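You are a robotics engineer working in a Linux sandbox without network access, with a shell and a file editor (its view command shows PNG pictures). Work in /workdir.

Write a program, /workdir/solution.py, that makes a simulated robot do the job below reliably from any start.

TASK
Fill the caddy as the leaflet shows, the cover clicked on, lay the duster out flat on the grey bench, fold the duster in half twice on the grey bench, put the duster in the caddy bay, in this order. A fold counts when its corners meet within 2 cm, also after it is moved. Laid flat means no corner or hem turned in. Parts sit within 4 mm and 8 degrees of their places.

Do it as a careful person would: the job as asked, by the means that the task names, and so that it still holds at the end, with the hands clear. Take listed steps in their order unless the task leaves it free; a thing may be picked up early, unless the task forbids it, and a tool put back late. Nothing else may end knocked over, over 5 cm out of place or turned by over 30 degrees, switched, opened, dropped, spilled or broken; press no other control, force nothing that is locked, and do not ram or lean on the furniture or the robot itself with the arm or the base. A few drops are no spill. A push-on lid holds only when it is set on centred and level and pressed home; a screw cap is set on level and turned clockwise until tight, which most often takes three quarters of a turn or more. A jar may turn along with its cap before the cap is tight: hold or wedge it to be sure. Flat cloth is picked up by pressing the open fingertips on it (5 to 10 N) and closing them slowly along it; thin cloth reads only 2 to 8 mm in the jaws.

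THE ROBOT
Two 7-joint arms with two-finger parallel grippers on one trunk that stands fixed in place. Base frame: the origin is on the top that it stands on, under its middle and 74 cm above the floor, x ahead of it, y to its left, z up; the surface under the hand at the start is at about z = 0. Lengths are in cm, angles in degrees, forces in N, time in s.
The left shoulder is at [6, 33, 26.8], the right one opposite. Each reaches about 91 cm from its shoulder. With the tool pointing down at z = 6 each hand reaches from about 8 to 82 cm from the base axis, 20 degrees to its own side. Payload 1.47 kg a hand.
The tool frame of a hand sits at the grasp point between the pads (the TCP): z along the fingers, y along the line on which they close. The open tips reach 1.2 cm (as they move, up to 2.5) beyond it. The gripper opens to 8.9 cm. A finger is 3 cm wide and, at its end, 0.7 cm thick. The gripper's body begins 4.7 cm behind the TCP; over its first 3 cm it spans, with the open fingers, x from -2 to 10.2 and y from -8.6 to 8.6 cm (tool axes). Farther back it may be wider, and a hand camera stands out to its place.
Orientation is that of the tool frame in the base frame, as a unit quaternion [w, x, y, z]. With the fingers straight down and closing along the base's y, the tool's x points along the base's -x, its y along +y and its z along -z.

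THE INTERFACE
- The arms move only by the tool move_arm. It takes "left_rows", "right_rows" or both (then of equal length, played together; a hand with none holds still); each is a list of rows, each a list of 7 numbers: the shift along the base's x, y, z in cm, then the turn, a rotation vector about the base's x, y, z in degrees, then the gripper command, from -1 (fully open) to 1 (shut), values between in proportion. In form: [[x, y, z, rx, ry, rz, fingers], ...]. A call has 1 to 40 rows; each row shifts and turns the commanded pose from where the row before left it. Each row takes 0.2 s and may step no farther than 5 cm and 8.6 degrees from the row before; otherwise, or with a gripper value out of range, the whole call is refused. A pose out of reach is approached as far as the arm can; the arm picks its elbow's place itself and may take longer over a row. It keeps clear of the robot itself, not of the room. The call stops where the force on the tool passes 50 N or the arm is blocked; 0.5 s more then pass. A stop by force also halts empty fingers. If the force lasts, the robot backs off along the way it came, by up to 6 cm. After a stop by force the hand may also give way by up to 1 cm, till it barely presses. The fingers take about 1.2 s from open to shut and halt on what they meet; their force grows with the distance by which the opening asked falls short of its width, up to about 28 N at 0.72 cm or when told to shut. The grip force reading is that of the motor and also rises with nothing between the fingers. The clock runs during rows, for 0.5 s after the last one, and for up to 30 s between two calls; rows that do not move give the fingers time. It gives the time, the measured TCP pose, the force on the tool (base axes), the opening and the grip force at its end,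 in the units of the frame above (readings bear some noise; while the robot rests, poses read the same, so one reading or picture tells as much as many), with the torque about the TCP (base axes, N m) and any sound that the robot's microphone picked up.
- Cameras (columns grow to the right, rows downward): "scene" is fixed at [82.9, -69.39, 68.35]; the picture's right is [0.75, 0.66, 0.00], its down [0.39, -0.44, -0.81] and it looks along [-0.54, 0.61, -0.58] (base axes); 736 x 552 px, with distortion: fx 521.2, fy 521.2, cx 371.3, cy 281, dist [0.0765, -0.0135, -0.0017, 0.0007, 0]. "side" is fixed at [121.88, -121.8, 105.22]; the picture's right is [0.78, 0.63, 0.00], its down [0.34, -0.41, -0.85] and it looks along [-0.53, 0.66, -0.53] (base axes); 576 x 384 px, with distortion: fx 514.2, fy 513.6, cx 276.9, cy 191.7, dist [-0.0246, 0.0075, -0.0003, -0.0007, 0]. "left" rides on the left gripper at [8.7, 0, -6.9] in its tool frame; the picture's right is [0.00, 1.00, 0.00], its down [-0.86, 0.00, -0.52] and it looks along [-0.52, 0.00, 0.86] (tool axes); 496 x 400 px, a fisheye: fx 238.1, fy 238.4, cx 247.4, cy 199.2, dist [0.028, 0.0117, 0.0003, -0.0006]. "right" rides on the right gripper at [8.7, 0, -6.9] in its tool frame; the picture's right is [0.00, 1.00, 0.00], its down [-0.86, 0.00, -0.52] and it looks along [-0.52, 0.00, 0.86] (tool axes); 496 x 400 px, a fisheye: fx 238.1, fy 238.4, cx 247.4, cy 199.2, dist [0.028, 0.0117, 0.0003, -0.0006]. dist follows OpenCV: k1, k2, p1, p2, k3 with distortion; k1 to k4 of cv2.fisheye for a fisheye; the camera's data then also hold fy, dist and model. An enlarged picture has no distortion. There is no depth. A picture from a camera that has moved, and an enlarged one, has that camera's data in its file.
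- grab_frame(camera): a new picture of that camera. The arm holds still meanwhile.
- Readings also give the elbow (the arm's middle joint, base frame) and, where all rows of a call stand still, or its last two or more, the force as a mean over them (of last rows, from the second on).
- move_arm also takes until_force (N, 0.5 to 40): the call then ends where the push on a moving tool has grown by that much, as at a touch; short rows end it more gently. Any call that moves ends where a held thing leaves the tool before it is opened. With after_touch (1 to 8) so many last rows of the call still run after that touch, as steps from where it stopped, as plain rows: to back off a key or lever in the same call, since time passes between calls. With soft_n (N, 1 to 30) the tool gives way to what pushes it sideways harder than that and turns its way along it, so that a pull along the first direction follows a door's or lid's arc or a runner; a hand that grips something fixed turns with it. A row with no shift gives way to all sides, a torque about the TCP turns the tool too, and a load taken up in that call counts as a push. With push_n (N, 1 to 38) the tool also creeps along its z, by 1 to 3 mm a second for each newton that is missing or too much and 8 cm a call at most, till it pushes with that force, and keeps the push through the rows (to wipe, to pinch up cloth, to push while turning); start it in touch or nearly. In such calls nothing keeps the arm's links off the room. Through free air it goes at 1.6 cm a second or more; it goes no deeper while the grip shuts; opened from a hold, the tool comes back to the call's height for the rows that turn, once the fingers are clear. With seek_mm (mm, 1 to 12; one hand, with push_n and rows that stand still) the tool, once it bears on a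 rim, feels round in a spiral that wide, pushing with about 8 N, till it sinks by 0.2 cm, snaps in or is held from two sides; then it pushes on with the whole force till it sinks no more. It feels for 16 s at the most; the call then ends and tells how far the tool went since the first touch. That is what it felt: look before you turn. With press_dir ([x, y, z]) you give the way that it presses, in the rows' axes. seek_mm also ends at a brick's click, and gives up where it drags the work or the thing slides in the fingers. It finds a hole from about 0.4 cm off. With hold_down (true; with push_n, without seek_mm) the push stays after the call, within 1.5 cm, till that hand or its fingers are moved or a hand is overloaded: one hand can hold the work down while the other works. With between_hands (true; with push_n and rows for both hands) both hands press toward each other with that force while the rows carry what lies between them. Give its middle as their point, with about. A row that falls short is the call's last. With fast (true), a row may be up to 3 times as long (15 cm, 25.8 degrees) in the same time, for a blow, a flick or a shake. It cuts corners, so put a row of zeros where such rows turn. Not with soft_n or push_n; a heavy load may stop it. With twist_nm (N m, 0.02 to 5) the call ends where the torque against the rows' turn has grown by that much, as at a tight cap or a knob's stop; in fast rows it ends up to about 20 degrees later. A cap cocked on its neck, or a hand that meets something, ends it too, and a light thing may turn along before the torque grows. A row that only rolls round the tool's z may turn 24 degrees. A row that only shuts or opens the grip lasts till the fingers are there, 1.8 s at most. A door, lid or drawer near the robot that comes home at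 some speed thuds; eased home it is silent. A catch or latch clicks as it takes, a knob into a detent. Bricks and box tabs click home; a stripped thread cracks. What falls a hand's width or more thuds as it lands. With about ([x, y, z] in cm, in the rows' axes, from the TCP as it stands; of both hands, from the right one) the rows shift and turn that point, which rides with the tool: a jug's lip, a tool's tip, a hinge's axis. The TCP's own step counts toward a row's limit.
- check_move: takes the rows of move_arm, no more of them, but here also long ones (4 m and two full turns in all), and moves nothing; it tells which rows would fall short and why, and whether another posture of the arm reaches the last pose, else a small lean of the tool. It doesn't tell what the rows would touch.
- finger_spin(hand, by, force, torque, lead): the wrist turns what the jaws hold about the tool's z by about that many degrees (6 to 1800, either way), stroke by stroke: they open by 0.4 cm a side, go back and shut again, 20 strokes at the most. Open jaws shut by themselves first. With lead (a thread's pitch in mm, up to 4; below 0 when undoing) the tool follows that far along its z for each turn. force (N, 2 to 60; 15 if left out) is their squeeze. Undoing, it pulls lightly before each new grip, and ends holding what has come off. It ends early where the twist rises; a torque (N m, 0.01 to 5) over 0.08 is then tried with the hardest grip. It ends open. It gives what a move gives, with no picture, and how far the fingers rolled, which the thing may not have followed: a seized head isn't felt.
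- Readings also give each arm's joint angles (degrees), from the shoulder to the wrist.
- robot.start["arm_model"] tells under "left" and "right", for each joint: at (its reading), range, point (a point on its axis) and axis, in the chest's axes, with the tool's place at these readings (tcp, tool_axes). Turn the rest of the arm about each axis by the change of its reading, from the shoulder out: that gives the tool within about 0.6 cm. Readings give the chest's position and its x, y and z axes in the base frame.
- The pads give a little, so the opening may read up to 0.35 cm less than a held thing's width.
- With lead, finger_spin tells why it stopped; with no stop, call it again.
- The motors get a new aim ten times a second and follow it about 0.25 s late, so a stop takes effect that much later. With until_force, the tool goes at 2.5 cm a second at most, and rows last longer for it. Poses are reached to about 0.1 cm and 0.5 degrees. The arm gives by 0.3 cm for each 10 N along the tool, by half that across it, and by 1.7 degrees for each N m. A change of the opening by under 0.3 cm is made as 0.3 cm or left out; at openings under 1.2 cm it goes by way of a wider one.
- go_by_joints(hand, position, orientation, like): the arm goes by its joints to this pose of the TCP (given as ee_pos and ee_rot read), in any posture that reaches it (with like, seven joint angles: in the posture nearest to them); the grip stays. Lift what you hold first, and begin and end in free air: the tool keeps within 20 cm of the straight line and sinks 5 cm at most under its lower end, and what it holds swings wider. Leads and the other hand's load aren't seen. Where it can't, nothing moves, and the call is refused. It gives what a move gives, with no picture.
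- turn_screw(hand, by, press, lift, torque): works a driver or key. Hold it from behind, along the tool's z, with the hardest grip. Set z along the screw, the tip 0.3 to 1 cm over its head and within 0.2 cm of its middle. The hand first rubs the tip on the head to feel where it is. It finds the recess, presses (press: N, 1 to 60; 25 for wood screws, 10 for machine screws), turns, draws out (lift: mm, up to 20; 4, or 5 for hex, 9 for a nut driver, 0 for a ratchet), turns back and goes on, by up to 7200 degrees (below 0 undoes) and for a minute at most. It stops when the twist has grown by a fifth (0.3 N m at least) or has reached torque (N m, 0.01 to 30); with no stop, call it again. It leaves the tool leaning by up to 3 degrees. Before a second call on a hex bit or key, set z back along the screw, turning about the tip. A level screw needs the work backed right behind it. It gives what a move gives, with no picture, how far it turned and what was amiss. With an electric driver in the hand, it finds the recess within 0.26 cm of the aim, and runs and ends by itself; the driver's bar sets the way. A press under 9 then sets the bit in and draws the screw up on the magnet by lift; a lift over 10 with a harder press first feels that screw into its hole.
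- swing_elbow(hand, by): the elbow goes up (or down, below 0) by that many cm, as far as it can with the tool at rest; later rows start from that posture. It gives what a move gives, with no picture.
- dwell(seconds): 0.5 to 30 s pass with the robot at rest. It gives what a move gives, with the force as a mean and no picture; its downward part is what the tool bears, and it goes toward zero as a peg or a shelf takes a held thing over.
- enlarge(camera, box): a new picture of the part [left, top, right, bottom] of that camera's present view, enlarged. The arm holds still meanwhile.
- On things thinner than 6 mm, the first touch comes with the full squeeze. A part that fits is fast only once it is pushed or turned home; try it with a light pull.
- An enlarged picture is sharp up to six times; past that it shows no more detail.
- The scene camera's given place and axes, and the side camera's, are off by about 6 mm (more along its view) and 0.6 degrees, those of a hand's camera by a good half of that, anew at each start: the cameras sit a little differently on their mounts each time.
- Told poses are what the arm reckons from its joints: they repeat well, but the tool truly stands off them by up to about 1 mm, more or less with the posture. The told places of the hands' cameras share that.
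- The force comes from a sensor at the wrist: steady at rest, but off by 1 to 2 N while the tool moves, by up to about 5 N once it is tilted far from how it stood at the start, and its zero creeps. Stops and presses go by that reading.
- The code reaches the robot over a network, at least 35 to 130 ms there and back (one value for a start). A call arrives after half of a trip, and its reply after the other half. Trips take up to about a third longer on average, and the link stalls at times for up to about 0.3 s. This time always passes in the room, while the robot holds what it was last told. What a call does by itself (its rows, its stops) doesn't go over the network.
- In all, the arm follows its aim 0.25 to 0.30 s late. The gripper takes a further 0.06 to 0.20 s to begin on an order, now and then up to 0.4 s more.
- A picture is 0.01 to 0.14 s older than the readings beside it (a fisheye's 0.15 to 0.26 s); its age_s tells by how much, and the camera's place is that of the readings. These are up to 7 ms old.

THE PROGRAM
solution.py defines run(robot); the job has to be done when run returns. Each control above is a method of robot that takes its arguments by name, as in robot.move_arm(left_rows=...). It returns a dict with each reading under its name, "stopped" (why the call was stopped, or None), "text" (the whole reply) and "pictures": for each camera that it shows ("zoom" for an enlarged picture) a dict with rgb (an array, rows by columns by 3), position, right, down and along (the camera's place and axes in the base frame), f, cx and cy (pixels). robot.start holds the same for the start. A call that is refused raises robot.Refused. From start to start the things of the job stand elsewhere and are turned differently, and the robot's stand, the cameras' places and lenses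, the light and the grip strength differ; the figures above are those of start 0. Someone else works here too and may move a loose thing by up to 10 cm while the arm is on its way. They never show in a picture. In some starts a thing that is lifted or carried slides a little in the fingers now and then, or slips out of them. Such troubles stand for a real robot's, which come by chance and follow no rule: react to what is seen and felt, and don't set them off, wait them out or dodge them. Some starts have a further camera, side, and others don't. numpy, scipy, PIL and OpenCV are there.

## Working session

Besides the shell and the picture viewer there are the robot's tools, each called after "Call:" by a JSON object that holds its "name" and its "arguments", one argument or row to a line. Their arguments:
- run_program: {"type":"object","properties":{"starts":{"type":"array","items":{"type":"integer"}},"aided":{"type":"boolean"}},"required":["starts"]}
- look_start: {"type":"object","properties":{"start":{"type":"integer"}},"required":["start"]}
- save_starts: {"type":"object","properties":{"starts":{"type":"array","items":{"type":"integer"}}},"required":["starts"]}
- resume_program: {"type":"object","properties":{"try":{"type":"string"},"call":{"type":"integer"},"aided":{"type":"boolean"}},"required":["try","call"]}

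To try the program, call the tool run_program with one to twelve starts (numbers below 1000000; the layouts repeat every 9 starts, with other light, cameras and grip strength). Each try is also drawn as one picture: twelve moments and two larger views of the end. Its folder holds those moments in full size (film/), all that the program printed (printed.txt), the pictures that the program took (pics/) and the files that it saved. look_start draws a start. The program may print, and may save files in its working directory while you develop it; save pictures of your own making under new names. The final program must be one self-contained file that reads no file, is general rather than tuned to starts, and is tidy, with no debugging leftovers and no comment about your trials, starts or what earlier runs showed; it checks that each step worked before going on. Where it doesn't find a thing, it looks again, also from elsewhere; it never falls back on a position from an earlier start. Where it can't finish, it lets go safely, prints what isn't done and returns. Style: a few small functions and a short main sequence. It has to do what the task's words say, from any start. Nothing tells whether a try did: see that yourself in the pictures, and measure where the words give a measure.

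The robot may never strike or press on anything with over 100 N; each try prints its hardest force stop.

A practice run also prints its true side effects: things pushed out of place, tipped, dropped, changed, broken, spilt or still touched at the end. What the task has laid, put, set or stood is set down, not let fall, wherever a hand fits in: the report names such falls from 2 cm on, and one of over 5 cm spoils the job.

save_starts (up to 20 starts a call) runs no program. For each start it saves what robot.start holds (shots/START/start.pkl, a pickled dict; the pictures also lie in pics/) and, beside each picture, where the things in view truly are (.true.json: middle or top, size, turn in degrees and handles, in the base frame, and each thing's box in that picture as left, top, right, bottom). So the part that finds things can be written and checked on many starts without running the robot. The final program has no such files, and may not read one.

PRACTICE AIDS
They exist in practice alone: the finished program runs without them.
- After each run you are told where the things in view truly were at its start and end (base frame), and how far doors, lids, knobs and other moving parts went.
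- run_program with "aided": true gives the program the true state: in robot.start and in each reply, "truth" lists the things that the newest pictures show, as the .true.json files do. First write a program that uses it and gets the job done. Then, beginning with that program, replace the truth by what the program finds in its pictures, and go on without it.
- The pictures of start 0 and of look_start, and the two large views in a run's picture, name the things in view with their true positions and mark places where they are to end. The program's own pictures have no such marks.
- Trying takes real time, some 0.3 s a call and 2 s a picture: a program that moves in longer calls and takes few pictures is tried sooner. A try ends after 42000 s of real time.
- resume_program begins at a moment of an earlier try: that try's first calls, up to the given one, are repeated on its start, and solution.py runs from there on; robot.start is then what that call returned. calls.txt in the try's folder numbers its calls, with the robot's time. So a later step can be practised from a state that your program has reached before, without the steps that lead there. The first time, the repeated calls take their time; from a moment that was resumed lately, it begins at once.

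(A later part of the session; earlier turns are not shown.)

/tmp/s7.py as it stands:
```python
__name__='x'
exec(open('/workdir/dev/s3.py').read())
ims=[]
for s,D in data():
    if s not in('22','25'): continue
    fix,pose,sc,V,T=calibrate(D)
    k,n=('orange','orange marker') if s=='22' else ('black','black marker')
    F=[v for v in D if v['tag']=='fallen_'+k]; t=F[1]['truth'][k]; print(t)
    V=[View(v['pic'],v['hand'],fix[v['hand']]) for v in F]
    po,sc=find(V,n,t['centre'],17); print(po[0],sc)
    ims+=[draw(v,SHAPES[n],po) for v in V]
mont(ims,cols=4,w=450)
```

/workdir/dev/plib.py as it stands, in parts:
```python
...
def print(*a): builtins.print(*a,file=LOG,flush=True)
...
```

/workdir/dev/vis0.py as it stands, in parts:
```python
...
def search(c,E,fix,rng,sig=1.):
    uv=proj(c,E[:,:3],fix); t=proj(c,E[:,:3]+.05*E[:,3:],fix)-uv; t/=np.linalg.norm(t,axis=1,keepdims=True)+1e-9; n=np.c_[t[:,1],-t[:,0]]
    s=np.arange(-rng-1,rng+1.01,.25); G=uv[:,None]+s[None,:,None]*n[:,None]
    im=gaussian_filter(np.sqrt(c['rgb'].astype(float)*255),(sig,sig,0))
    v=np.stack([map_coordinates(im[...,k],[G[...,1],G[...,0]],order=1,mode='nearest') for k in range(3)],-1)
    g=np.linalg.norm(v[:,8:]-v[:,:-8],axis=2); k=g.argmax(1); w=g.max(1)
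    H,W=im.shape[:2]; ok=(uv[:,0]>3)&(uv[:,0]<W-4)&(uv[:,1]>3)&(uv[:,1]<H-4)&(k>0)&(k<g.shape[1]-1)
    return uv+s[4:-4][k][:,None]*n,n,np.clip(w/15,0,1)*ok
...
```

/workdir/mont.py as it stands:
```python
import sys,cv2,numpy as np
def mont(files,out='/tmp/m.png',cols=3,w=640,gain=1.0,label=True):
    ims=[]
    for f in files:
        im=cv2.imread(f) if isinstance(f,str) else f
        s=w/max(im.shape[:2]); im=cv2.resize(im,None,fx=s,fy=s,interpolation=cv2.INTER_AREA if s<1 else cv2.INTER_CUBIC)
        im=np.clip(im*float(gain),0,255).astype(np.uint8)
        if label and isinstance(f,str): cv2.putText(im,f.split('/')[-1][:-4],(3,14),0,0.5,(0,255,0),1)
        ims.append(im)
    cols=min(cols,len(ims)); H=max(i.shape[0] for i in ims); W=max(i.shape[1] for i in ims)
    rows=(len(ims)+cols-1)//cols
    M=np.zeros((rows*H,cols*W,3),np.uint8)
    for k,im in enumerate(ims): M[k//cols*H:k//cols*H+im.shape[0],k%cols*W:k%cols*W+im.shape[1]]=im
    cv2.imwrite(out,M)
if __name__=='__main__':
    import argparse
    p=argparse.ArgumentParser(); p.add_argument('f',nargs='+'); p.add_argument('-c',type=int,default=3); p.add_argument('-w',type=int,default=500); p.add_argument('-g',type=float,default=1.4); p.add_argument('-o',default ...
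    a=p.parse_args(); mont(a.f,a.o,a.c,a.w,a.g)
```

```bash
cd /workdir; for s in 93 95; do echo == $s; sed -n '/SEE/,$p' runs/055_start$s/log.txt | awk '/open 1.00|open 0.99/{f=1} f' | cut -c1-230 | head -24; done; cat dev/s7.py; cat dev/sn.sh
```

```text
== 93
[843 #363] SEE open 0.99 top 1.7 [[47.5,12.2,0.3],[24.7,-6.7,0.3],[6.1,14.5,0.3],[27.6,34.1,0.5]] d [28.2 29.1 29.6 29.6 40.9 41.5]
[843 #363] BOX [[47.9,12.3],[28.1,34.2],[6.8,15.2],[25.6,-7.3]] stray 1.1
[843 #363] TIPS -0.5 c1:0.2 -0.4 c0:0.2 -0.3 c3:0.1 -0.7 c2:0.2
[843 #363] TRY c1:0.2 c0:0.2 83
[843 #363] chose -5.54 ['left', 'right'] room [1.02]
[873 #372]   move_arm {'until_force': 3} l [44.41 13.09  2.95] F[ 0.3 -0.7  2.5] w4.48 r [24.51 -3.78  2.92] F[1.7 1.3 0.4] w4.48 
[876 #373]   move_arm {'push_n': 10, 'press_dir': [0, 0, -1]} l [43.46 14.32  2.94] F[ 2.2 -2.   9.9] w0.45 r [23.46 -2.11  2.81] F[ 1.2 -1.7  9.3] w0.45 
[886 #377]   move_arm {'until_force': 2} l [30.51 29.16 34.7 ] F[-0.8 -2.1 -0.3] w0.45 r [12.22 10.65 34.87] F[ 1.1  1.6 -0.3] w0.45 stopped in row 6 (left hand): the force on the tool changed 
[897 #383]   move_arm {'until_force': 3} l [45.   14.45  3.37] F[-0.1 -1.   1.5] w0.39 r [26.96 -3.51  3.46] F[-0.3  0.3 -0.1] w0.39 stopped in row 3 (left hand): the force on the tool changed 
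[899 #384]   move_arm {'push_n': 4, 'press_dir': [0, 0, -1]} l [46.56 12.86  2.95] F[-0.4  0.3  3.6] w4.87 r [28.61 -5.17  2.64] F[-1.5 -0.2  3.6] w5.07 
[906 #387]   move_arm {'until_force': 3} l [42.71 16.53  3.27] F[ 0.3 -0.9  1.7] w1.29 r [24.71 -1.4   3.44] F[-0.4  0.2  0. ] w1.29 stopped in row 10 (left hand): the force on the tool changed
[909 #388]   move_arm {'push_n': 4, 'press_dir': [0, 0, -1]} l [45.29 14.59  2.38] F[-0.8  0.5  5.1] w7.59 r [27.02 -3.65  2.11] F[-1.2  0.9  3.6] w7.59 
[916 #389] DID spread
[950 #406] SEE open 1.00 top 0.8 [[49.8,12.7,0.3],[29.1,-8.0,0.3],[7.9,13.0,0.3],[29.2,34.0,0.7]] d [29.3 29.6 29.8 29.9 41.9 42. ]
[950 #406] BOX [[49.6,13.2],[29.1,34.1],[7.7,13.0],[28.9,-8.0]] stray 0.6
[950 #406] chose 4.88 ['left', 'right'] room [2.1]
[971 #415]   move_arm {'until_force': 3} l [46.11 13.14  3.12] F[ 0.7 -0.8  2.3] w4.48 r [28.18 -5.09  3.11] F[-0.4  0.2  0.2] w4.45 stopped in row 9 (left hand): the force on the tool changed 
[973 #416]   move_arm {'push_n': 10, 'press_dir': [0, 0, -1]} l [44.97 14.39  3.11] F[ 0.8 -1.3 11. ] w0.45 r [27.02 -3.59  2.84] F[ 1.  -1.8  9.8] w0.45 
[1001 #429]   move_arm {'until_force': 3} l [46.53 10.48  4.25] F[ 0.3 -0.4  2.2] w0.39 r [26.55 -5.73  4.12] F[-0.2  0.1 -0.1] w0.45 stopped in row 3 (left hand): the force on the tool changed 
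[1002 #430]   move_arm {'push_n': 4, 'press_dir': [0, 0, -1]} l [47.93  8.75  3.23] F[-0.3  0.9  4.4] w4.96 r [28.03 -7.48  2.97] F[-0.6  0.7  3. ] w4.96 
[1010 #433]   move_arm {'until_force': 3} l [44.63 12.91  3.44] F[ 0.8 -0.8  2.3] w1.23 r [24.55 -3.12  3.34] F[-0.4  0.1  2.5] w1.32 stopped in row 10 (right hand): the force on the tool change
[1012 #434]   move_arm {'push_n': 4, 'press_dir': [0, 0, -1]} l [46.72 10.54  2.4 ] F[ 0.4 -0.4  4. ] w7.59 r [26.56 -5.79  2.45] F[-1.3  0.5  3.9] w7.56 
[1020 #435] DID fold
[1041 #448] SEE open 0.50 top 3.0 [[49.1,10.1,0.9],[28.3,-8.4,0.9],[29.7,-10.6,0.8],[51.5,7.8,0.3]] d [ 2.6  3.3 27.8 28.3 28.4 28.5]
== 95
[670 #323] SEE open 1.00 top 0.7 [[21.1,14.4,0.3],[50.8,14.6,0.3],[50.5,-15.1,0.3],[21.0,-14.9,0.4]] d [29.3 29.5 29.7 29.7 41.6 41.9]
[670 #323] BOX [[50.9,-15.2],[50.9,14.6],[21.3,14.4],[21.2,-14.9]] stray 0.5
[670 #323] chose 1.36 ['left', 'right'] room [2.13]
[688 #330]   move_arm {'until_force': 3} l [48.22 13.01  2.89] F[-0.1  0.5 -0.4] w4.51 r [ 48.26 -13.57   2.78] F[-0.1 -0.5  1.8] w4.56 
[691 #331]   move_arm {'push_n': 10, 'press_dir': [0, 0, -1]} l [46.81 12.85  2.82] F[ 2.4 -0.6  8.9] w0.61 r [ 46.69 -13.42   2.88] F[ 2.3 -0.5  9.5] w0.44 
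[717 #344]   move_arm {'until_force': 3} l [44.51 12.29  3.23] F[-0.5  0.2  1.6] w0.44 r [ 45.2  -13.85   3.26] F[-0.7 -0.1  2.4] w0.44 stopped in row 5 (right hand): the force on the tool changed
[719 #345]   move_arm {'push_n': 4, 'press_dir': [0, 0, -1]} l [46.66 12.24  2.89] F[-2.   0.1  3.7] w4.91 r [ 47.35 -13.89   2.9 ] F[-1.  -0.1  3.5] w5.0 
[726 #348]   move_arm {'until_force': 3} l [41.31 12.27  3.28] F[-0.5  0.2  2.2] w1.32 r [ 42.05 -13.8    3.28] F[0.1 0.7 2.3] w1.32 stopped in row 10 (left hand): the force on the tool changed
[729 #349]   move_arm {'push_n': 4, 'press_dir': [0, 0, -1]} l [44.36 12.3   2.31] F[-1.9  0.4  4.2] w7.69 r [ 45.14 -13.86   2.25] F[-0.8 -0.3  3.2] w7.69 
[736 #350] DID fold
[763 #362] SEE open 0.54 top 2.3 [[49.5,15.9,0.3],[49.3,13.2,1.4],[47.5,-14.9,0.8],[50.3,-13.7,0.3]] d [ 2.7  3.  26.9 28.2 29.6 30.9]
[763 #362] BOX [[50.5,-14.5],[49.7,16.0],[35.1,15.6],[34.6,-14.3]] stray 1.0
[763 #362] chose 0.00 ['right'] room [4.91]
[774 #369]   move_arm {'until_force': 3} r [42.39 12.74  3.1 ] F[0.3 0.  1.9] w4.56 stopped in row 9 (right hand): the force on the tool changed
[776 #370]   move_arm {'push_n': 10, 'press_dir': [0, 0, -1]} r [42.58 11.03  3.07] F[0.7 2.  9.8] w0.76 
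[791 #378] DID fold
[824 #392] SEE open 0.28 top 4.0 [[49.9,-13.7,1.6],[48.8,-13.6,1.0],[47.5,-14.6,0.9],[50.2,-13.5,0.3]] d [0.4 1.1 1.4 1.6 2.6 2.9]
[824 #392] BOX [[50.3,-14.4],[50.5,0.3],[34.2,0.1],[34.6,-13.7]] stray 1.1
[824 #392] CREASE 0.016
[824 #392] chose 0.96 ['left'] room [2.15]
[824 #392] chose 1.86 ['left'] room [3.38]
[824 #392] chose 2.09 ['left'] room [1.55]
[824 #392] chose 2.04 ['left'] room [2.15]
[824 #392] chose 2.91 ['left'] room [1.26]

# ---- carry experiments on a resumed, twice folded state
def snap(rig,p,span=36,cam='scene'):
    P=_SC[cam]; d=np.array(p)-P['position']; z=d@P['along']; c=np.array([P['cx']+P['f']*(d@P['right'])/z,P['cy']+P['f']*(d@P['down'])/z]); h=P['f']*span/2/z
    size=np.array(P['rgb'].shape[1::-1]); c=np.clip(c,h,size-1-h)
    rig.robot.enlarge(camera=cam,box=np.r_[c-h,c+h].astype(int).tolist()); t=_truth(); note('SNAP',t and _rel(t))
_SC={}
def shelvings(eyes,corners,off,width,bite,comb):
    along=unit(corners[1]-corners[0]); outward=np.cross(along,UP)
    spot=corners[0]+off*along; centre=corners.mean(0)
    p,axes=eyes.poses['caddy']
    for hand,hold,quarter in product(HANDS,MILD,range(0,360,90)):
        spin=turn(UP,bearing(axes@heading(quarter))-bearing(outward))
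        held=spot-(width+bite-.3)*outward
        end=p+axes@(4,0,.6)+spin@(held-centre+1.5*outward)
        ahead=spin@unit(outward+(off-7.3)*along/12)
        if (ahead@axes[:,0])>.3: continue
        path=pinch_ways(spot,outward,hold,width,bite)
        path+=ways_along(held,unit(centre-held),path[0][1],[(5,11,0,0),(5,26,0,0)])
        last=spin@path[0][1]
        path+=ways_along(end,ahead,last,comb)+ways_along(end,spin@outward,last,[(0,.8,0,0),(2.4,1.5,0,width+.2),(2.4,15,0,width+.2)])
        yield abs(hold[1])/12,{hand:path},spin
def carry(rig,eyes,options):
    _,stroke,spin=rig.take_up(options,['caddy']); h=next(iter(stroke)); path=stroke[h]
    pinch(rig,stroke,4)
    for k in range(3,len(path)-3):
        rig.move(part(stroke,k,k+1),1.5,LAYER/2)
        if k>=3 and k not in(5,6): snap(rig,rig.pose(h)[0]-5*UP,30)
    lay_pressed(rig,part(stroke,-3)); _ev('lay',stroke=stroke); snap(rig,at_height(rig.pose(h)[0],2),30)
def run(robot):
    robot=_Robot(robot); rig=Rig(robot); eyes=Eyes(rig); resume_from(FROM); fill_caddy(rig,eyes)
    _SC['scene']=robot.grab_frame(camera='scene')['pictures']['scene']
    eyes.duster=np.array(DUSTER)
    try: script(rig,eyes)
    finally: pickle.dump(_VIEWS,open('views.pkl','wb'))
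#!/bin/bash
cd /workdir; d=$(ls -d runs/* | tail -1); grep -vE "fit|find" $d/log.txt | cut -c1-150; python3 mont.py $(ls $d/pics/*zoom*.png | tail -n ${1:-8}) -w ${2:-330} -c ${3:-8}
```

```bash
cd /workdir; grep -n "9[45][0-9]\.[0-9] s" runs/055_start93/calls.txt | tail -12; grep "find \(caddy\|board\)" runs/055_start93/log.txt; cat runs/055_start93/printed.txt; for s in 94 95 96 97 99 100 101 102 103 104; do echo $s $(grep -m1 "SEE" runs/055_start$s/log.txt | cut -c1-12) $(grep -c "DID spread" runs/055_start$s/log.txt) $(grep -m1 "DID fold" runs/055_start$s/log.txt | cut -c1-12) $(grep END runs/055_start$s/log.txt); done; cat build.sh mont.py; cat dev/s8.py
```

```text
400:400 940.7 s move_arm
401:401 940.8 s enlarge
402:402 943.4 s go_by_joints
403:403 946.0 s go_by_joints
404:404 947.8 s go_by_joints
405:405 950.5 s go_by_joints
406:406 950.6 s enlarge
407:407 957.3 s go_by_joints
408:408 959.7 s go_by_joints
[25 #16] find caddy [58.43 26.64 -0.  ] yaw 46 up 1.00 0.64
[25 #16] find board [ 15.21 -14.38   0.  ] yaw 19 up 1.00 0.42
[88 #46] find board [ 15.2  -14.68  -0.  ] yaw 20 up 1.00 0.73
Setback (folding and stowing the duster): the pinch missed the cloth
Setback (folding and stowing the duster): it slipped out of the fingers
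Setback (folding and stowing the duster): no safe way for the arms
Setback (folding and stowing the duster): no safe way for the arms
Setback (folding and stowing the duster): no safe way for the arms
Setback (folding and stowing the duster): no safe way for the arms
Setback (folding and stowing the duster): no safe way for the arms
Setback (folding and stowing the duster): no safe way for the arms
Setback (folding and stowing the duster): no safe way for the arms
Setback (folding and stowing the duster): no safe way for the arms
Setback (folding and stowing the duster): no safe way for the arms
Setback (folding and stowing the duster): no safe way for the arms
Not done: folding and stowing the duster
94 [456 #226] S 2 [727 #334] D [918 #428] END real 2584
95 [487 #246] S 2 [736 #350] D [928 #444] END real 2559
96 [511 #252] S 2 [769 #356] D [1487 #526] END real 3586
97 [390 #205] S 3 [796 #359] D [975 #448] END real 2895
99 [447 #238] S 3 [808 #383] D [1480 #541] END real 3507
100 [398 #211] S 2 [680 #318] D [875 #414] END real 2532
101 [592 #254] S 2 [865 #356] D [1574 #516] END real 3439
102 [386 #184] S 13 [943 #388] D [2242 #874] END real 5962
103 [392 #205] S 2 [651 #311] D [847 #410] END real 2424
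104 [410 #204] S 2 [676 #310] D [879 #410] END real 2560
#!/bin/sh
cat src/*.py "$@" > solution.py
import sys,cv2,numpy as np
def mont(files,out='/tmp/m.png',cols=3,w=640,gain=1.0,label=True):
    ims=[]
    for f in files:
        im=cv2.imread(f) if isinstance(f,str) else f
        s=w/max(im.shape[:2]); im=cv2.resize(im,None,fx=s,fy=s,interpolation=cv2.INTER_AREA if s<1 else cv2.INTER_CUBIC)
        im=np.clip(im*float(gain),0,255).astype(np.uint8)
        if label and isinstance(f,str): cv2.putText(im,f.split('/')[-1][:-4],(3,14),0,0.5,(0,255,0),1)
        ims.append(im)
    cols=min(cols,len(ims)); H=max(i.shape[0] for i in ims); W=max(i.shape[1] for i in ims)
    rows=(len(ims)+cols-1)//cols
    M=np.zeros((rows*H,cols*W,3),np.uint8)
    for k,im in enumerate(ims): M[k//cols*H:k//cols*H+im.shape[0],k%cols*W:k%cols*W+im.shape[1]]=im
    cv2.imwrite(out,M)
if __name__=='__main__':
    import argparse
    p=argparse.ArgumentParser(); p.add_argument('f',nargs='+'); p.add_argument('-c',type=int,default=3); p.add_argument('-w',type=int,default=500); p.add_argument('-g',type=float,default=1.4); p.add_argument('-o',default='/tmp/m.png')
    a=p.parse_args(); mont(a.f,a.o,a.c,a.w,a.g)

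# ---- study: one more carry from the bay
_tend=tend_duster; _S=dict(c=0)
def tend_duster(rig,eyes,folds):
    if not _tend(rig,eyes,folds): return False
    _S['c']+=1
    if _S['c']==2: return True
    corners,_=box_of(_EV[-1]['outline'],folds[0]); note('AGAIN')
    folds[0]=shelve(rig,eyes,corners)@folds[0]
    return False
```

View /workdir/runs/055_start93/film.png

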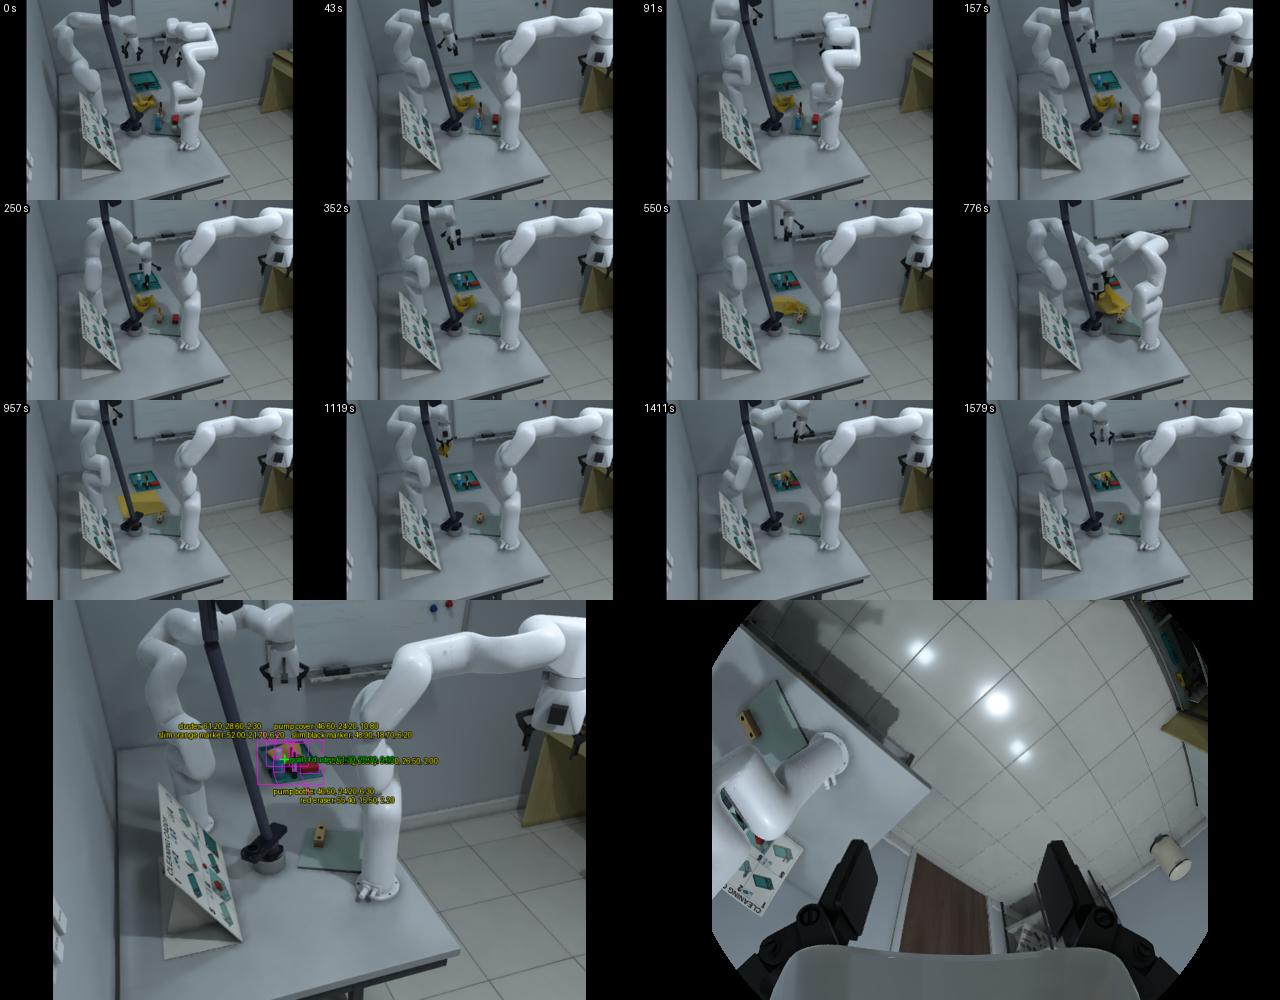

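```bash
cd /workdir; for s in 99 101 100; do echo == $s; awk '/CREASE/{f=1} f' runs/055_start$s/log.txt | grep -v "chose" | cut -c1-200 | head -12; done; for s in 93 94 95 96 97 99 100 101 102 103 104; do echo $s $(grep -E "BOX|CREASE" runs/055_start$s/log.txt | grep -B1 CREASE | head -7| python3 -c "
import sys,re,numpy as np
for l in sys.stdin:
    if 'BOX' in l:
        c=np.array(eval(re.search(r'\[\[.*\]\]',l).group())); print(np.linalg.norm(c-np.roll(c,-1,0),axis=1).round(1),l.split()[-1],end=' ')
    elif 'CREASE' in l: print(l.split()[-1],end=' | ')
"); done
```

```text
== 99
[892 #426] CREASE 0.021
[900 #430]   move_arm {'until_force': 3} l [ 44.36 -11.52   2.93] F[ 0.7 -0.1  2.2] w8.51 stopped in row 10 (left hand): the force on the tool changed
[903 #431]   move_arm {'push_n': 10, 'press_dir': [0, 0, -1]} l [ 40.86 -11.63   3.87] F[ 3.4  0.5 10.7] w2.08 
[927 #442]   move_arm {'until_force': 3} l [38.42 42.33  5.14] F[0.6 0.  2.1] w1.76 stopped in row 5 (left hand): the force on the tool changed 
[928 #443]   move_arm {'push_n': 4, 'press_dir': [0, 0, -1]} l [34.98 42.29  3.51] F[0.  0.3 2.2] w8.7 
[936 #444] DID shelve
[948 #452] SEE open 0.22 top 5.8 [[33.8,46.1,1.0],[38.1,45.2,0.9],[33.6,45.6,2.1],[34.2,46.1,2.2]] d [0.4 0.5 0.8 4.  4.4 4.5]
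[948 #452] BOX [[35.5,44.4],[30.2,33.4],[44.8,30.6],[45.0,45.4]] stray 1.6
[948 #452] CREASE 0.024
[948 #452] TIPS -0.8 c1:15.2 -0.6 c1:6.9 -1.0 c2:0.8 -0.2 c2:12.3
[948 #452] TRY c1:6.9 c2:12.3 0
[948 #452] TRY c2:12.3 c1:6.9 0
== 101
[946 #398] CREASE 0.016
[952 #402]   move_arm {'until_force': 3} l [24.86 -2.74  3.01] F[-0.5 -0.1  2.4] w8.51 stopped in row 9 (left hand): the force on the tool changed 
[955 #403]   move_arm {'push_n': 10, 'press_dir': [0, 0, -1]} l [23.08  0.33  3.84] F[ 0.9 -2.3  9.8] w2.43 
[980 #414]   move_arm {'until_force': 3} l [58.61 26.91  5.5 ] F[-0.7  0.   2.1] w2.17 stopped in row 4 (left hand): the force on the tool changed 
[982 #415]   move_arm {'push_n': 4, 'press_dir': [0, 0, -1]} l [60.84 24.67  3.48] F[-0.8  0.2  2. ] w8.78 
[989 #416] DID shelve
[1002 #424] SEE open 0.22 top 6.3 [[59.4,20.8,1.7],[58.4,21.3,1.5],[58.4,21.6,0.9],[61.2,19.8,3.6]] d [0.3 1.1 1.3 2.1 3.2 3.3]
[1002 #424] BOX [[60.9,21.2],[70.2,29.5],[60.2,38.8],[52.5,27.3]] stray 1.2
[1002 #424] CREASE 0.023
[1002 #424] TIPS -0.8 c3:1.8 -0.2 c3:12.7 -0.9 c2:16.4 -0.9 c2:8.8 -3.0 c0:0.9
[1002 #424] TRY c3:12.7 c2:8.8 0
[1002 #424] TRY c2:8.8 c3:12.7 0
== 100
[767 #362] CREASE 0.014
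[775 #366]   move_arm {'until_force': 3} l [43.38 -8.29  3.09] F[ 0.3 -0.5  1.6] w8.53 stopped in row 10 (left hand): the force on the tool changed
[777 #367]   move_arm {'push_n': 10, 'press_dir': [0, 0, -1]} l [39.71 -8.81  3.86] F[ 2.9 -0.8  9.6] w2.16 
[801 #378]   move_arm {'until_force': 3} l [38.22 42.3   4.99] F[0.  0.  1.9] w1.85 stopped in row 5 (left hand): the force on the tool changed 
[803 #379]   move_arm {'push_n': 4, 'press_dir': [0, 0, -1]} l [34.75 42.27  3.37] F[0.3 0.1 2.9] w8.67 
[810 #380] DID shelve
[823 #388] SEE open 0.26 top 4.7 [[30.4,45.7,2.7],[29.8,45.9,2.0],[30.5,46.5,1.5],[29.7,45.6,1.1]] d [0.3 0.6 0.7 0.8 0.9 1.2]
[823 #388] BOX [[30.0,45.4],[31.5,31.7],[45.0,31.9],[43.8,45.8]] stray 0.6
[823 #388] CREASE 0.015
[823 #388] BOX [[30.0,45.4],[31.5,31.7],[45.0,31.9],[43.8,45.8]] stray 0.6
[823 #388] AGAIN
[832 #392]   move_arm {'until_force': 3} l [36.01 41.84  3.55] F[-0.2 -0.6  2.3] w8.53 stopped in row 8 (left hand): the force on the tool changed 
93 [14.1 14.9 14.9 14.7] 0.7 0.015 | [14.2 13.9 14. 12.5] 1.2 0.018 | [14.4 13.6 13.4 10.9] 0.9 0.021 |
94 [14.5 14.5 15.3 14.4] 0.9 0.015 | [13.4 13.9 13. 12.6] 0.5 0.020 | [14.2 13.3 13.4 12.6] 0.6 0.014 |
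95 [14.7 16.3 13.8 15.7] 1.1 0.016 | [13.3 15.5 13.1 14.3] 0.4 0.030 | [13.3 15.3 13.7 12.7] 0.7 0.053 |
96 [14.6 14.6 15.1 14.9] 0.6 0.014 | [13.4 13.9 13. 14.1] 0.7 0.013 | [12.4 13.3 14.6 9.7] 1.4 0.015 |
97 [14.2 14.4 14.7 14.3] 0.4 0.021 | [13.5 14.5 13.5 13.9] 0.4 0.027 | [13.7 14. 13.5 13.4] 0.5 0.024 |
99 [15. 15.1 14.6 15.1] 1.0 0.021 | [12.2 14.9 14.8 9.6] 1.6 0.024 |
100 [14.6 14.9 14.9 15. ] 0.7 0.014 | [13.8 13.5 14. 13.8] 0.6 0.015 | [14.1 13.8 14. 13.7] 0.8 0.015 |
101 [14.3 14.7 14.8 15.2] 0.8 0.016 | [12.5 13.7 13.8 10.4] 1.2 0.023 |
102 [15. 14.9 13.9 14.8] 0.5 0.202 | [15.2 14.9 13.7 15.1] 0.5 0.244 | [15.3 15.2 13.9 15.1] 0.5 0.281 |
103 [15.6 14.8 14.4 14.9] 0.9 0.011 | [15. 14.7 13.3 14.4] 0.5 0.022 | [14.7 14.4 13.2 14.7] 0.5 0.027 |
104 [15.6 14.8 14.9 14.5] 0.5 0.015 | [14.1 14.7 13. 14. ] 0.4 0.029 | [14.3 14.5 13. 14.5] 0.6 0.030 |
```

```bash
cd /workdir; for d in runs/055* runs/050*; do echo ${d:5} $(grep -E "SEE|DID|PRINT Setback \(fold" $d/log.txt | sed -E 's/.*SEE open ([0-9.]+).*/\1/; s/.*DID (..).*/\1/; s/.*PRINT.*: (....).*/!\1/' | head -50| tr '\n' ' ' | sed 's/ sp / /g'); done | cut -c1-200; cat dev/c3.py dev/mock.py
```

```text
055_start100 0.29 0.82 1.00 fo 0.52 fo 0.27 sh 0.26 sh 0.25
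055_start101 0.29 0.59 1.00 fo 0.52 fo 0.27 sh 0.22 !no s 0.22 !no s 0.22 !no s 0.22 !no s 0.22 !no s 0.22 !no s 0.22 !no s 0.22 !no s 0.22 !no s 0.22 !no s 0.22 !no s 0.22 !no s 0.22 !no s 0.22 !no s
055_start102 0.29 0.67 0.50 0.60 1.00 fo 0.53 fo 0.27 !no s 0.27 !no s 0.27 0.25 0.30 0.27 0.32 0.30 0.42 0.54 0.53 1.00 fo 0.52 !no s 0.52 !no s
055_start103 0.29 0.86 1.00 fo 0.53 fo 0.28 sh 0.27 sh 0.27
055_start104 0.29 0.82 1.00 fo 0.49 fo 0.27 sh 0.26 sh 0.26
055_start93 0.29 0.63 !the 0.60 !it s 0.62 0.66 0.99 1.00 fo 0.50 fo 0.26 sh 0.24 sh 0.22 !no s 0.22 !no s 0.22 !no s 0.22 !no s 0.22 !no s 0.22 !no s 0.22 !no s 0.22 !no s 0.22 !no s 0.22 !no s
055_start94 0.29 0.88 1.00 fo 0.51 fo 0.27 sh 0.25 sh 0.25
055_start95 0.29 0.77 1.00 fo 0.54 fo 0.28 sh 0.27 sh 0.25
055_start96 0.29 0.82 1.00 fo 0.52 fo 0.27 sh 0.25 sh 0.21 !no s 0.21 !no s 0.21 !no s 0.21 !no s 0.21 !no s 0.21 !no s 0.21 !no s 0.21 !no s 0.21 !no s 0.21 !no s 0.21 !no s 0.21 !no s 0.21 !no s 0.2
055_start97 0.29 0.75 0.86 1.00 fo 0.50 fo 0.26 sh 0.25 sh 0.26
055_start98
055_start99 0.29 0.76 0.84 1.00 fo 0.52 fo 0.27 sh 0.22 !no s 0.22 !no s 0.22 !no s 0.22 !no s 0.22 !no s 0.22 !no s 0.22 !no s 0.22 !no s 0.22 !no s 0.22 !no s 0.22 !no s 0.22 !no s 0.22 !no s 0.22 !
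050_start81 0.29 !no s 0.29 0.79 1.00 ha 0.52 ha 0.28 !the 0.26 ha 0.21 !no s 0.21
050_start82 0.29 0.85 1.00 ha 0.51 ha 0.25 ha 0.24 ha 0.25 ha 0.26
050_start83 0.29 0.52 0.93 1.00 !no s 1.00 ha 0.51 ha 0.27 ha 0.26 ha 0.26 ha 0.23
050_start84 0.29 !no s 0.29 0.63 0.98 1.00 ha 0.51 ha 0.26 ha 0.25 ha 0.25 ha 0.21
050_start85 0.29 0.81 0.99 ha 0.52 ha 0.27 ha 0.25 ha 0.26 ha 0.27
050_start86 0.29 0.77 1.00 ha 0.52 ha 0.27 ha 0.22 ha 0.24 ha 0.23
050_start87 0.29 0.81 1.00 ha 0.51 ha 0.26 ha 0.22 ha 0.22 ha 0.23
050_start88 0.29 0.75 1.00 ha 0.53 ha 0.27 ha 0.21 ha 0.24 ha 0.24
050_start89 0.29 !no s 0.29 !no s 0.29 0.81 0.99 ha 0.52 ha 0.26 ha 0.27 ha 0.23 ha 0.26
050_start90 0.29 0.85 1.00 ha 0.53 ha 0.27 ha 0.23 ha 0.23 ha 0.22
050_start91 0.29 0.79 0.79 0.79 0.76 0.74 0.73 0.72 0.69 0.68 1.00 ha 0.51 ha 0.26 ha 0.24 ha
050_start92 0.29 0.55 0.87 1.00 ha 0.53 ha 0.27 ha 0.24 ha 0.23 ha 0.23
__name__='x'
exec(open('/workdir/dev/pl.py').read())
def why(rig,stroke,ignore=()):
    # per-constraint least margin and the waypoint where it binds
    out={}
    def put(k,v,i):
        v=float(np.min(v))
        if k not in out or v<out[k][0]: out[k]=(v,i)
    q={h:rig.posture(h,p[0]) for h,p in stroke.items()}
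    balls={h:rig.arms[h].balls(rig.posture(h,rig.rest[h]),OPEN) for h in HANDS if h not in stroke}
    for k in range(len(next(iter(stroke.values())))):
        legs={h:tuple((w[0][None],w[1][None],w[2]) for w in (p[max(k-1,0)],p[k])) for h,p in stroke.items()}
        count=max(steps_needed(*l,5,20) for l in legs.values())
        for share in np.arange(1,count+1)/count:
            for h,leg in legs.items():
                a=rig.arms[h]; p,A,w=between(*leg,share); q[h],miss=a.reach(q[h],p,A); balls[h]=c,r=a.balls(q[h],w); Q=q[h]
                tcp,_,pts,_=a.forward(Q); o,e=(tcp-a.shoulder)[:,:2],(pts[:,3]-a.shoulder)[:,:2]
                sl=np.minimum(Q-a.range[:,0],a.range[:,1]-Q)[0]
                put(h[0]+'j%d'%(sl.argmin()+1),(sl.min()-5)/4,k); put(h[0]+'str',(Q[:,3]-38)/8,k); put(h[0]+'wr',(abs(Q[:,5])-8)/4,k)
                put(h[0]+'beh',(13.5-np.max([e@heading(np.copysign(y,a.shoulder[1]))[:2] for y in (130,155,180)]))/2,k); put(h[0]+'elz',(pts[:,3,2]-30)/2,k)
                put(h[0]+'miss',np.where(miss>.3,-miss,9),k); put(h[0]+'own',gap((c[:,:15],r[:15]),(c[:,-6:],r[-6:])),k)
                for n,g in {**rig.posts,'mast':MAST}.items():
                    if n not in ignore and g: put(h[0]+n[:4],post_gap(balls[h],g)-.3,k)
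                put(h[0]+'low',2*((c[...,2]-r)[:,4:-3].min(1)-1),k)
            put('arms',gap(balls['left'],balls['right']),k)
    return ' '.join('%s %.1f@%d'%(k,*v) for k,v in sorted(out.items(),key=lambda x:x[1])[:3])
def best(rig,opts,ignore=()):
    opts=list(opts); R=np.zeros(len(opts))
    if not opts: return None,'NONE'
    for kind in {str(list(o[1])) for o in opts}:
        I=[i for i,o in enumerate(opts) if str(list(o[1]))==kind]; R[I]=rig.margins([opts[i][1] for i in I],ignore)
    k=np.argmax(np.where(R>0,np.minimum(R,AMPLE)-[o[0] for o in opts]+50,R)); o=opts[k]
    return o,'%s c%.1f r%.1f'%(''.join(h[0] for h in o[1]),o[0],R[k])+(' (%s)'%why(rig,o[1],ignore) if -2.5<R[k]<1 else '')
def filled(s):
    rig,eyes,T=setup(s)
    for m in PARTS: eyes.note(m,seat(eyes,m))
    return rig,eyes,T
def square(c,n,a,b):
    e=np.cross(UP,n); return np.array([c+n*a/2-e*b/2,c+n*a/2+e*b/2,c-n*a/2+e*b/2,c-n*a/2-e*b/2])
# kinematic stand-in for the robot: checks row limits, never touches anything
exec(open('/workdir/dev/c3.py').read())
import copy
class Mock:
    class Refused(Exception): pass
    def __init__(s,start,hold=.45,show=False): s.start=start; s.now={k:copy.copy(v) for k,v in start.items() if k!='pictures'}; s.hold=hold; s.show=show
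    def move_arm(s,**k):
        for h in HANDS:
            R=np.array(k.get(h+'_rows',[]))
            if not len(R): continue
            assert len(R)<=40 and np.isfinite(R).all() and np.linalg.norm(R[:,:3],axis=1).max()<=5 and np.linalg.norm(R[:,3:6],axis=1).max()<=8.6
            A=Rotation.from_quat(np.roll(s.now[h+'_ee_rot'],-1))
            for r in R: A=Rotation.from_rotvec(r[3:6],degrees=True)*A
            s.now[h+'_ee_pos']=list(s.now[h+'_ee_pos']+R[:,:3].sum(0)); s.now[h+'_ee_rot']=list(np.roll(A.as_quat(),1))
            s.now[h+'_grip_width']=max((1-R[-1,6])/2*OPEN,s.hold)
            if s.show and 'push_n' in k and h=='left': print('   ',k['push_n'],R[:,:3].sum(0),((1-R[:,6])/2*OPEN).round(1))
        return dict(s.now,stopped=None,text='')
    def go_by_joints(s,hand,position,orientation,like):
        s.now.update({hand+'_ee_pos':position,hand+'_ee_rot':orientation,hand+'_joint angles':like}); return dict(s.now,stopped=None,text='')
```

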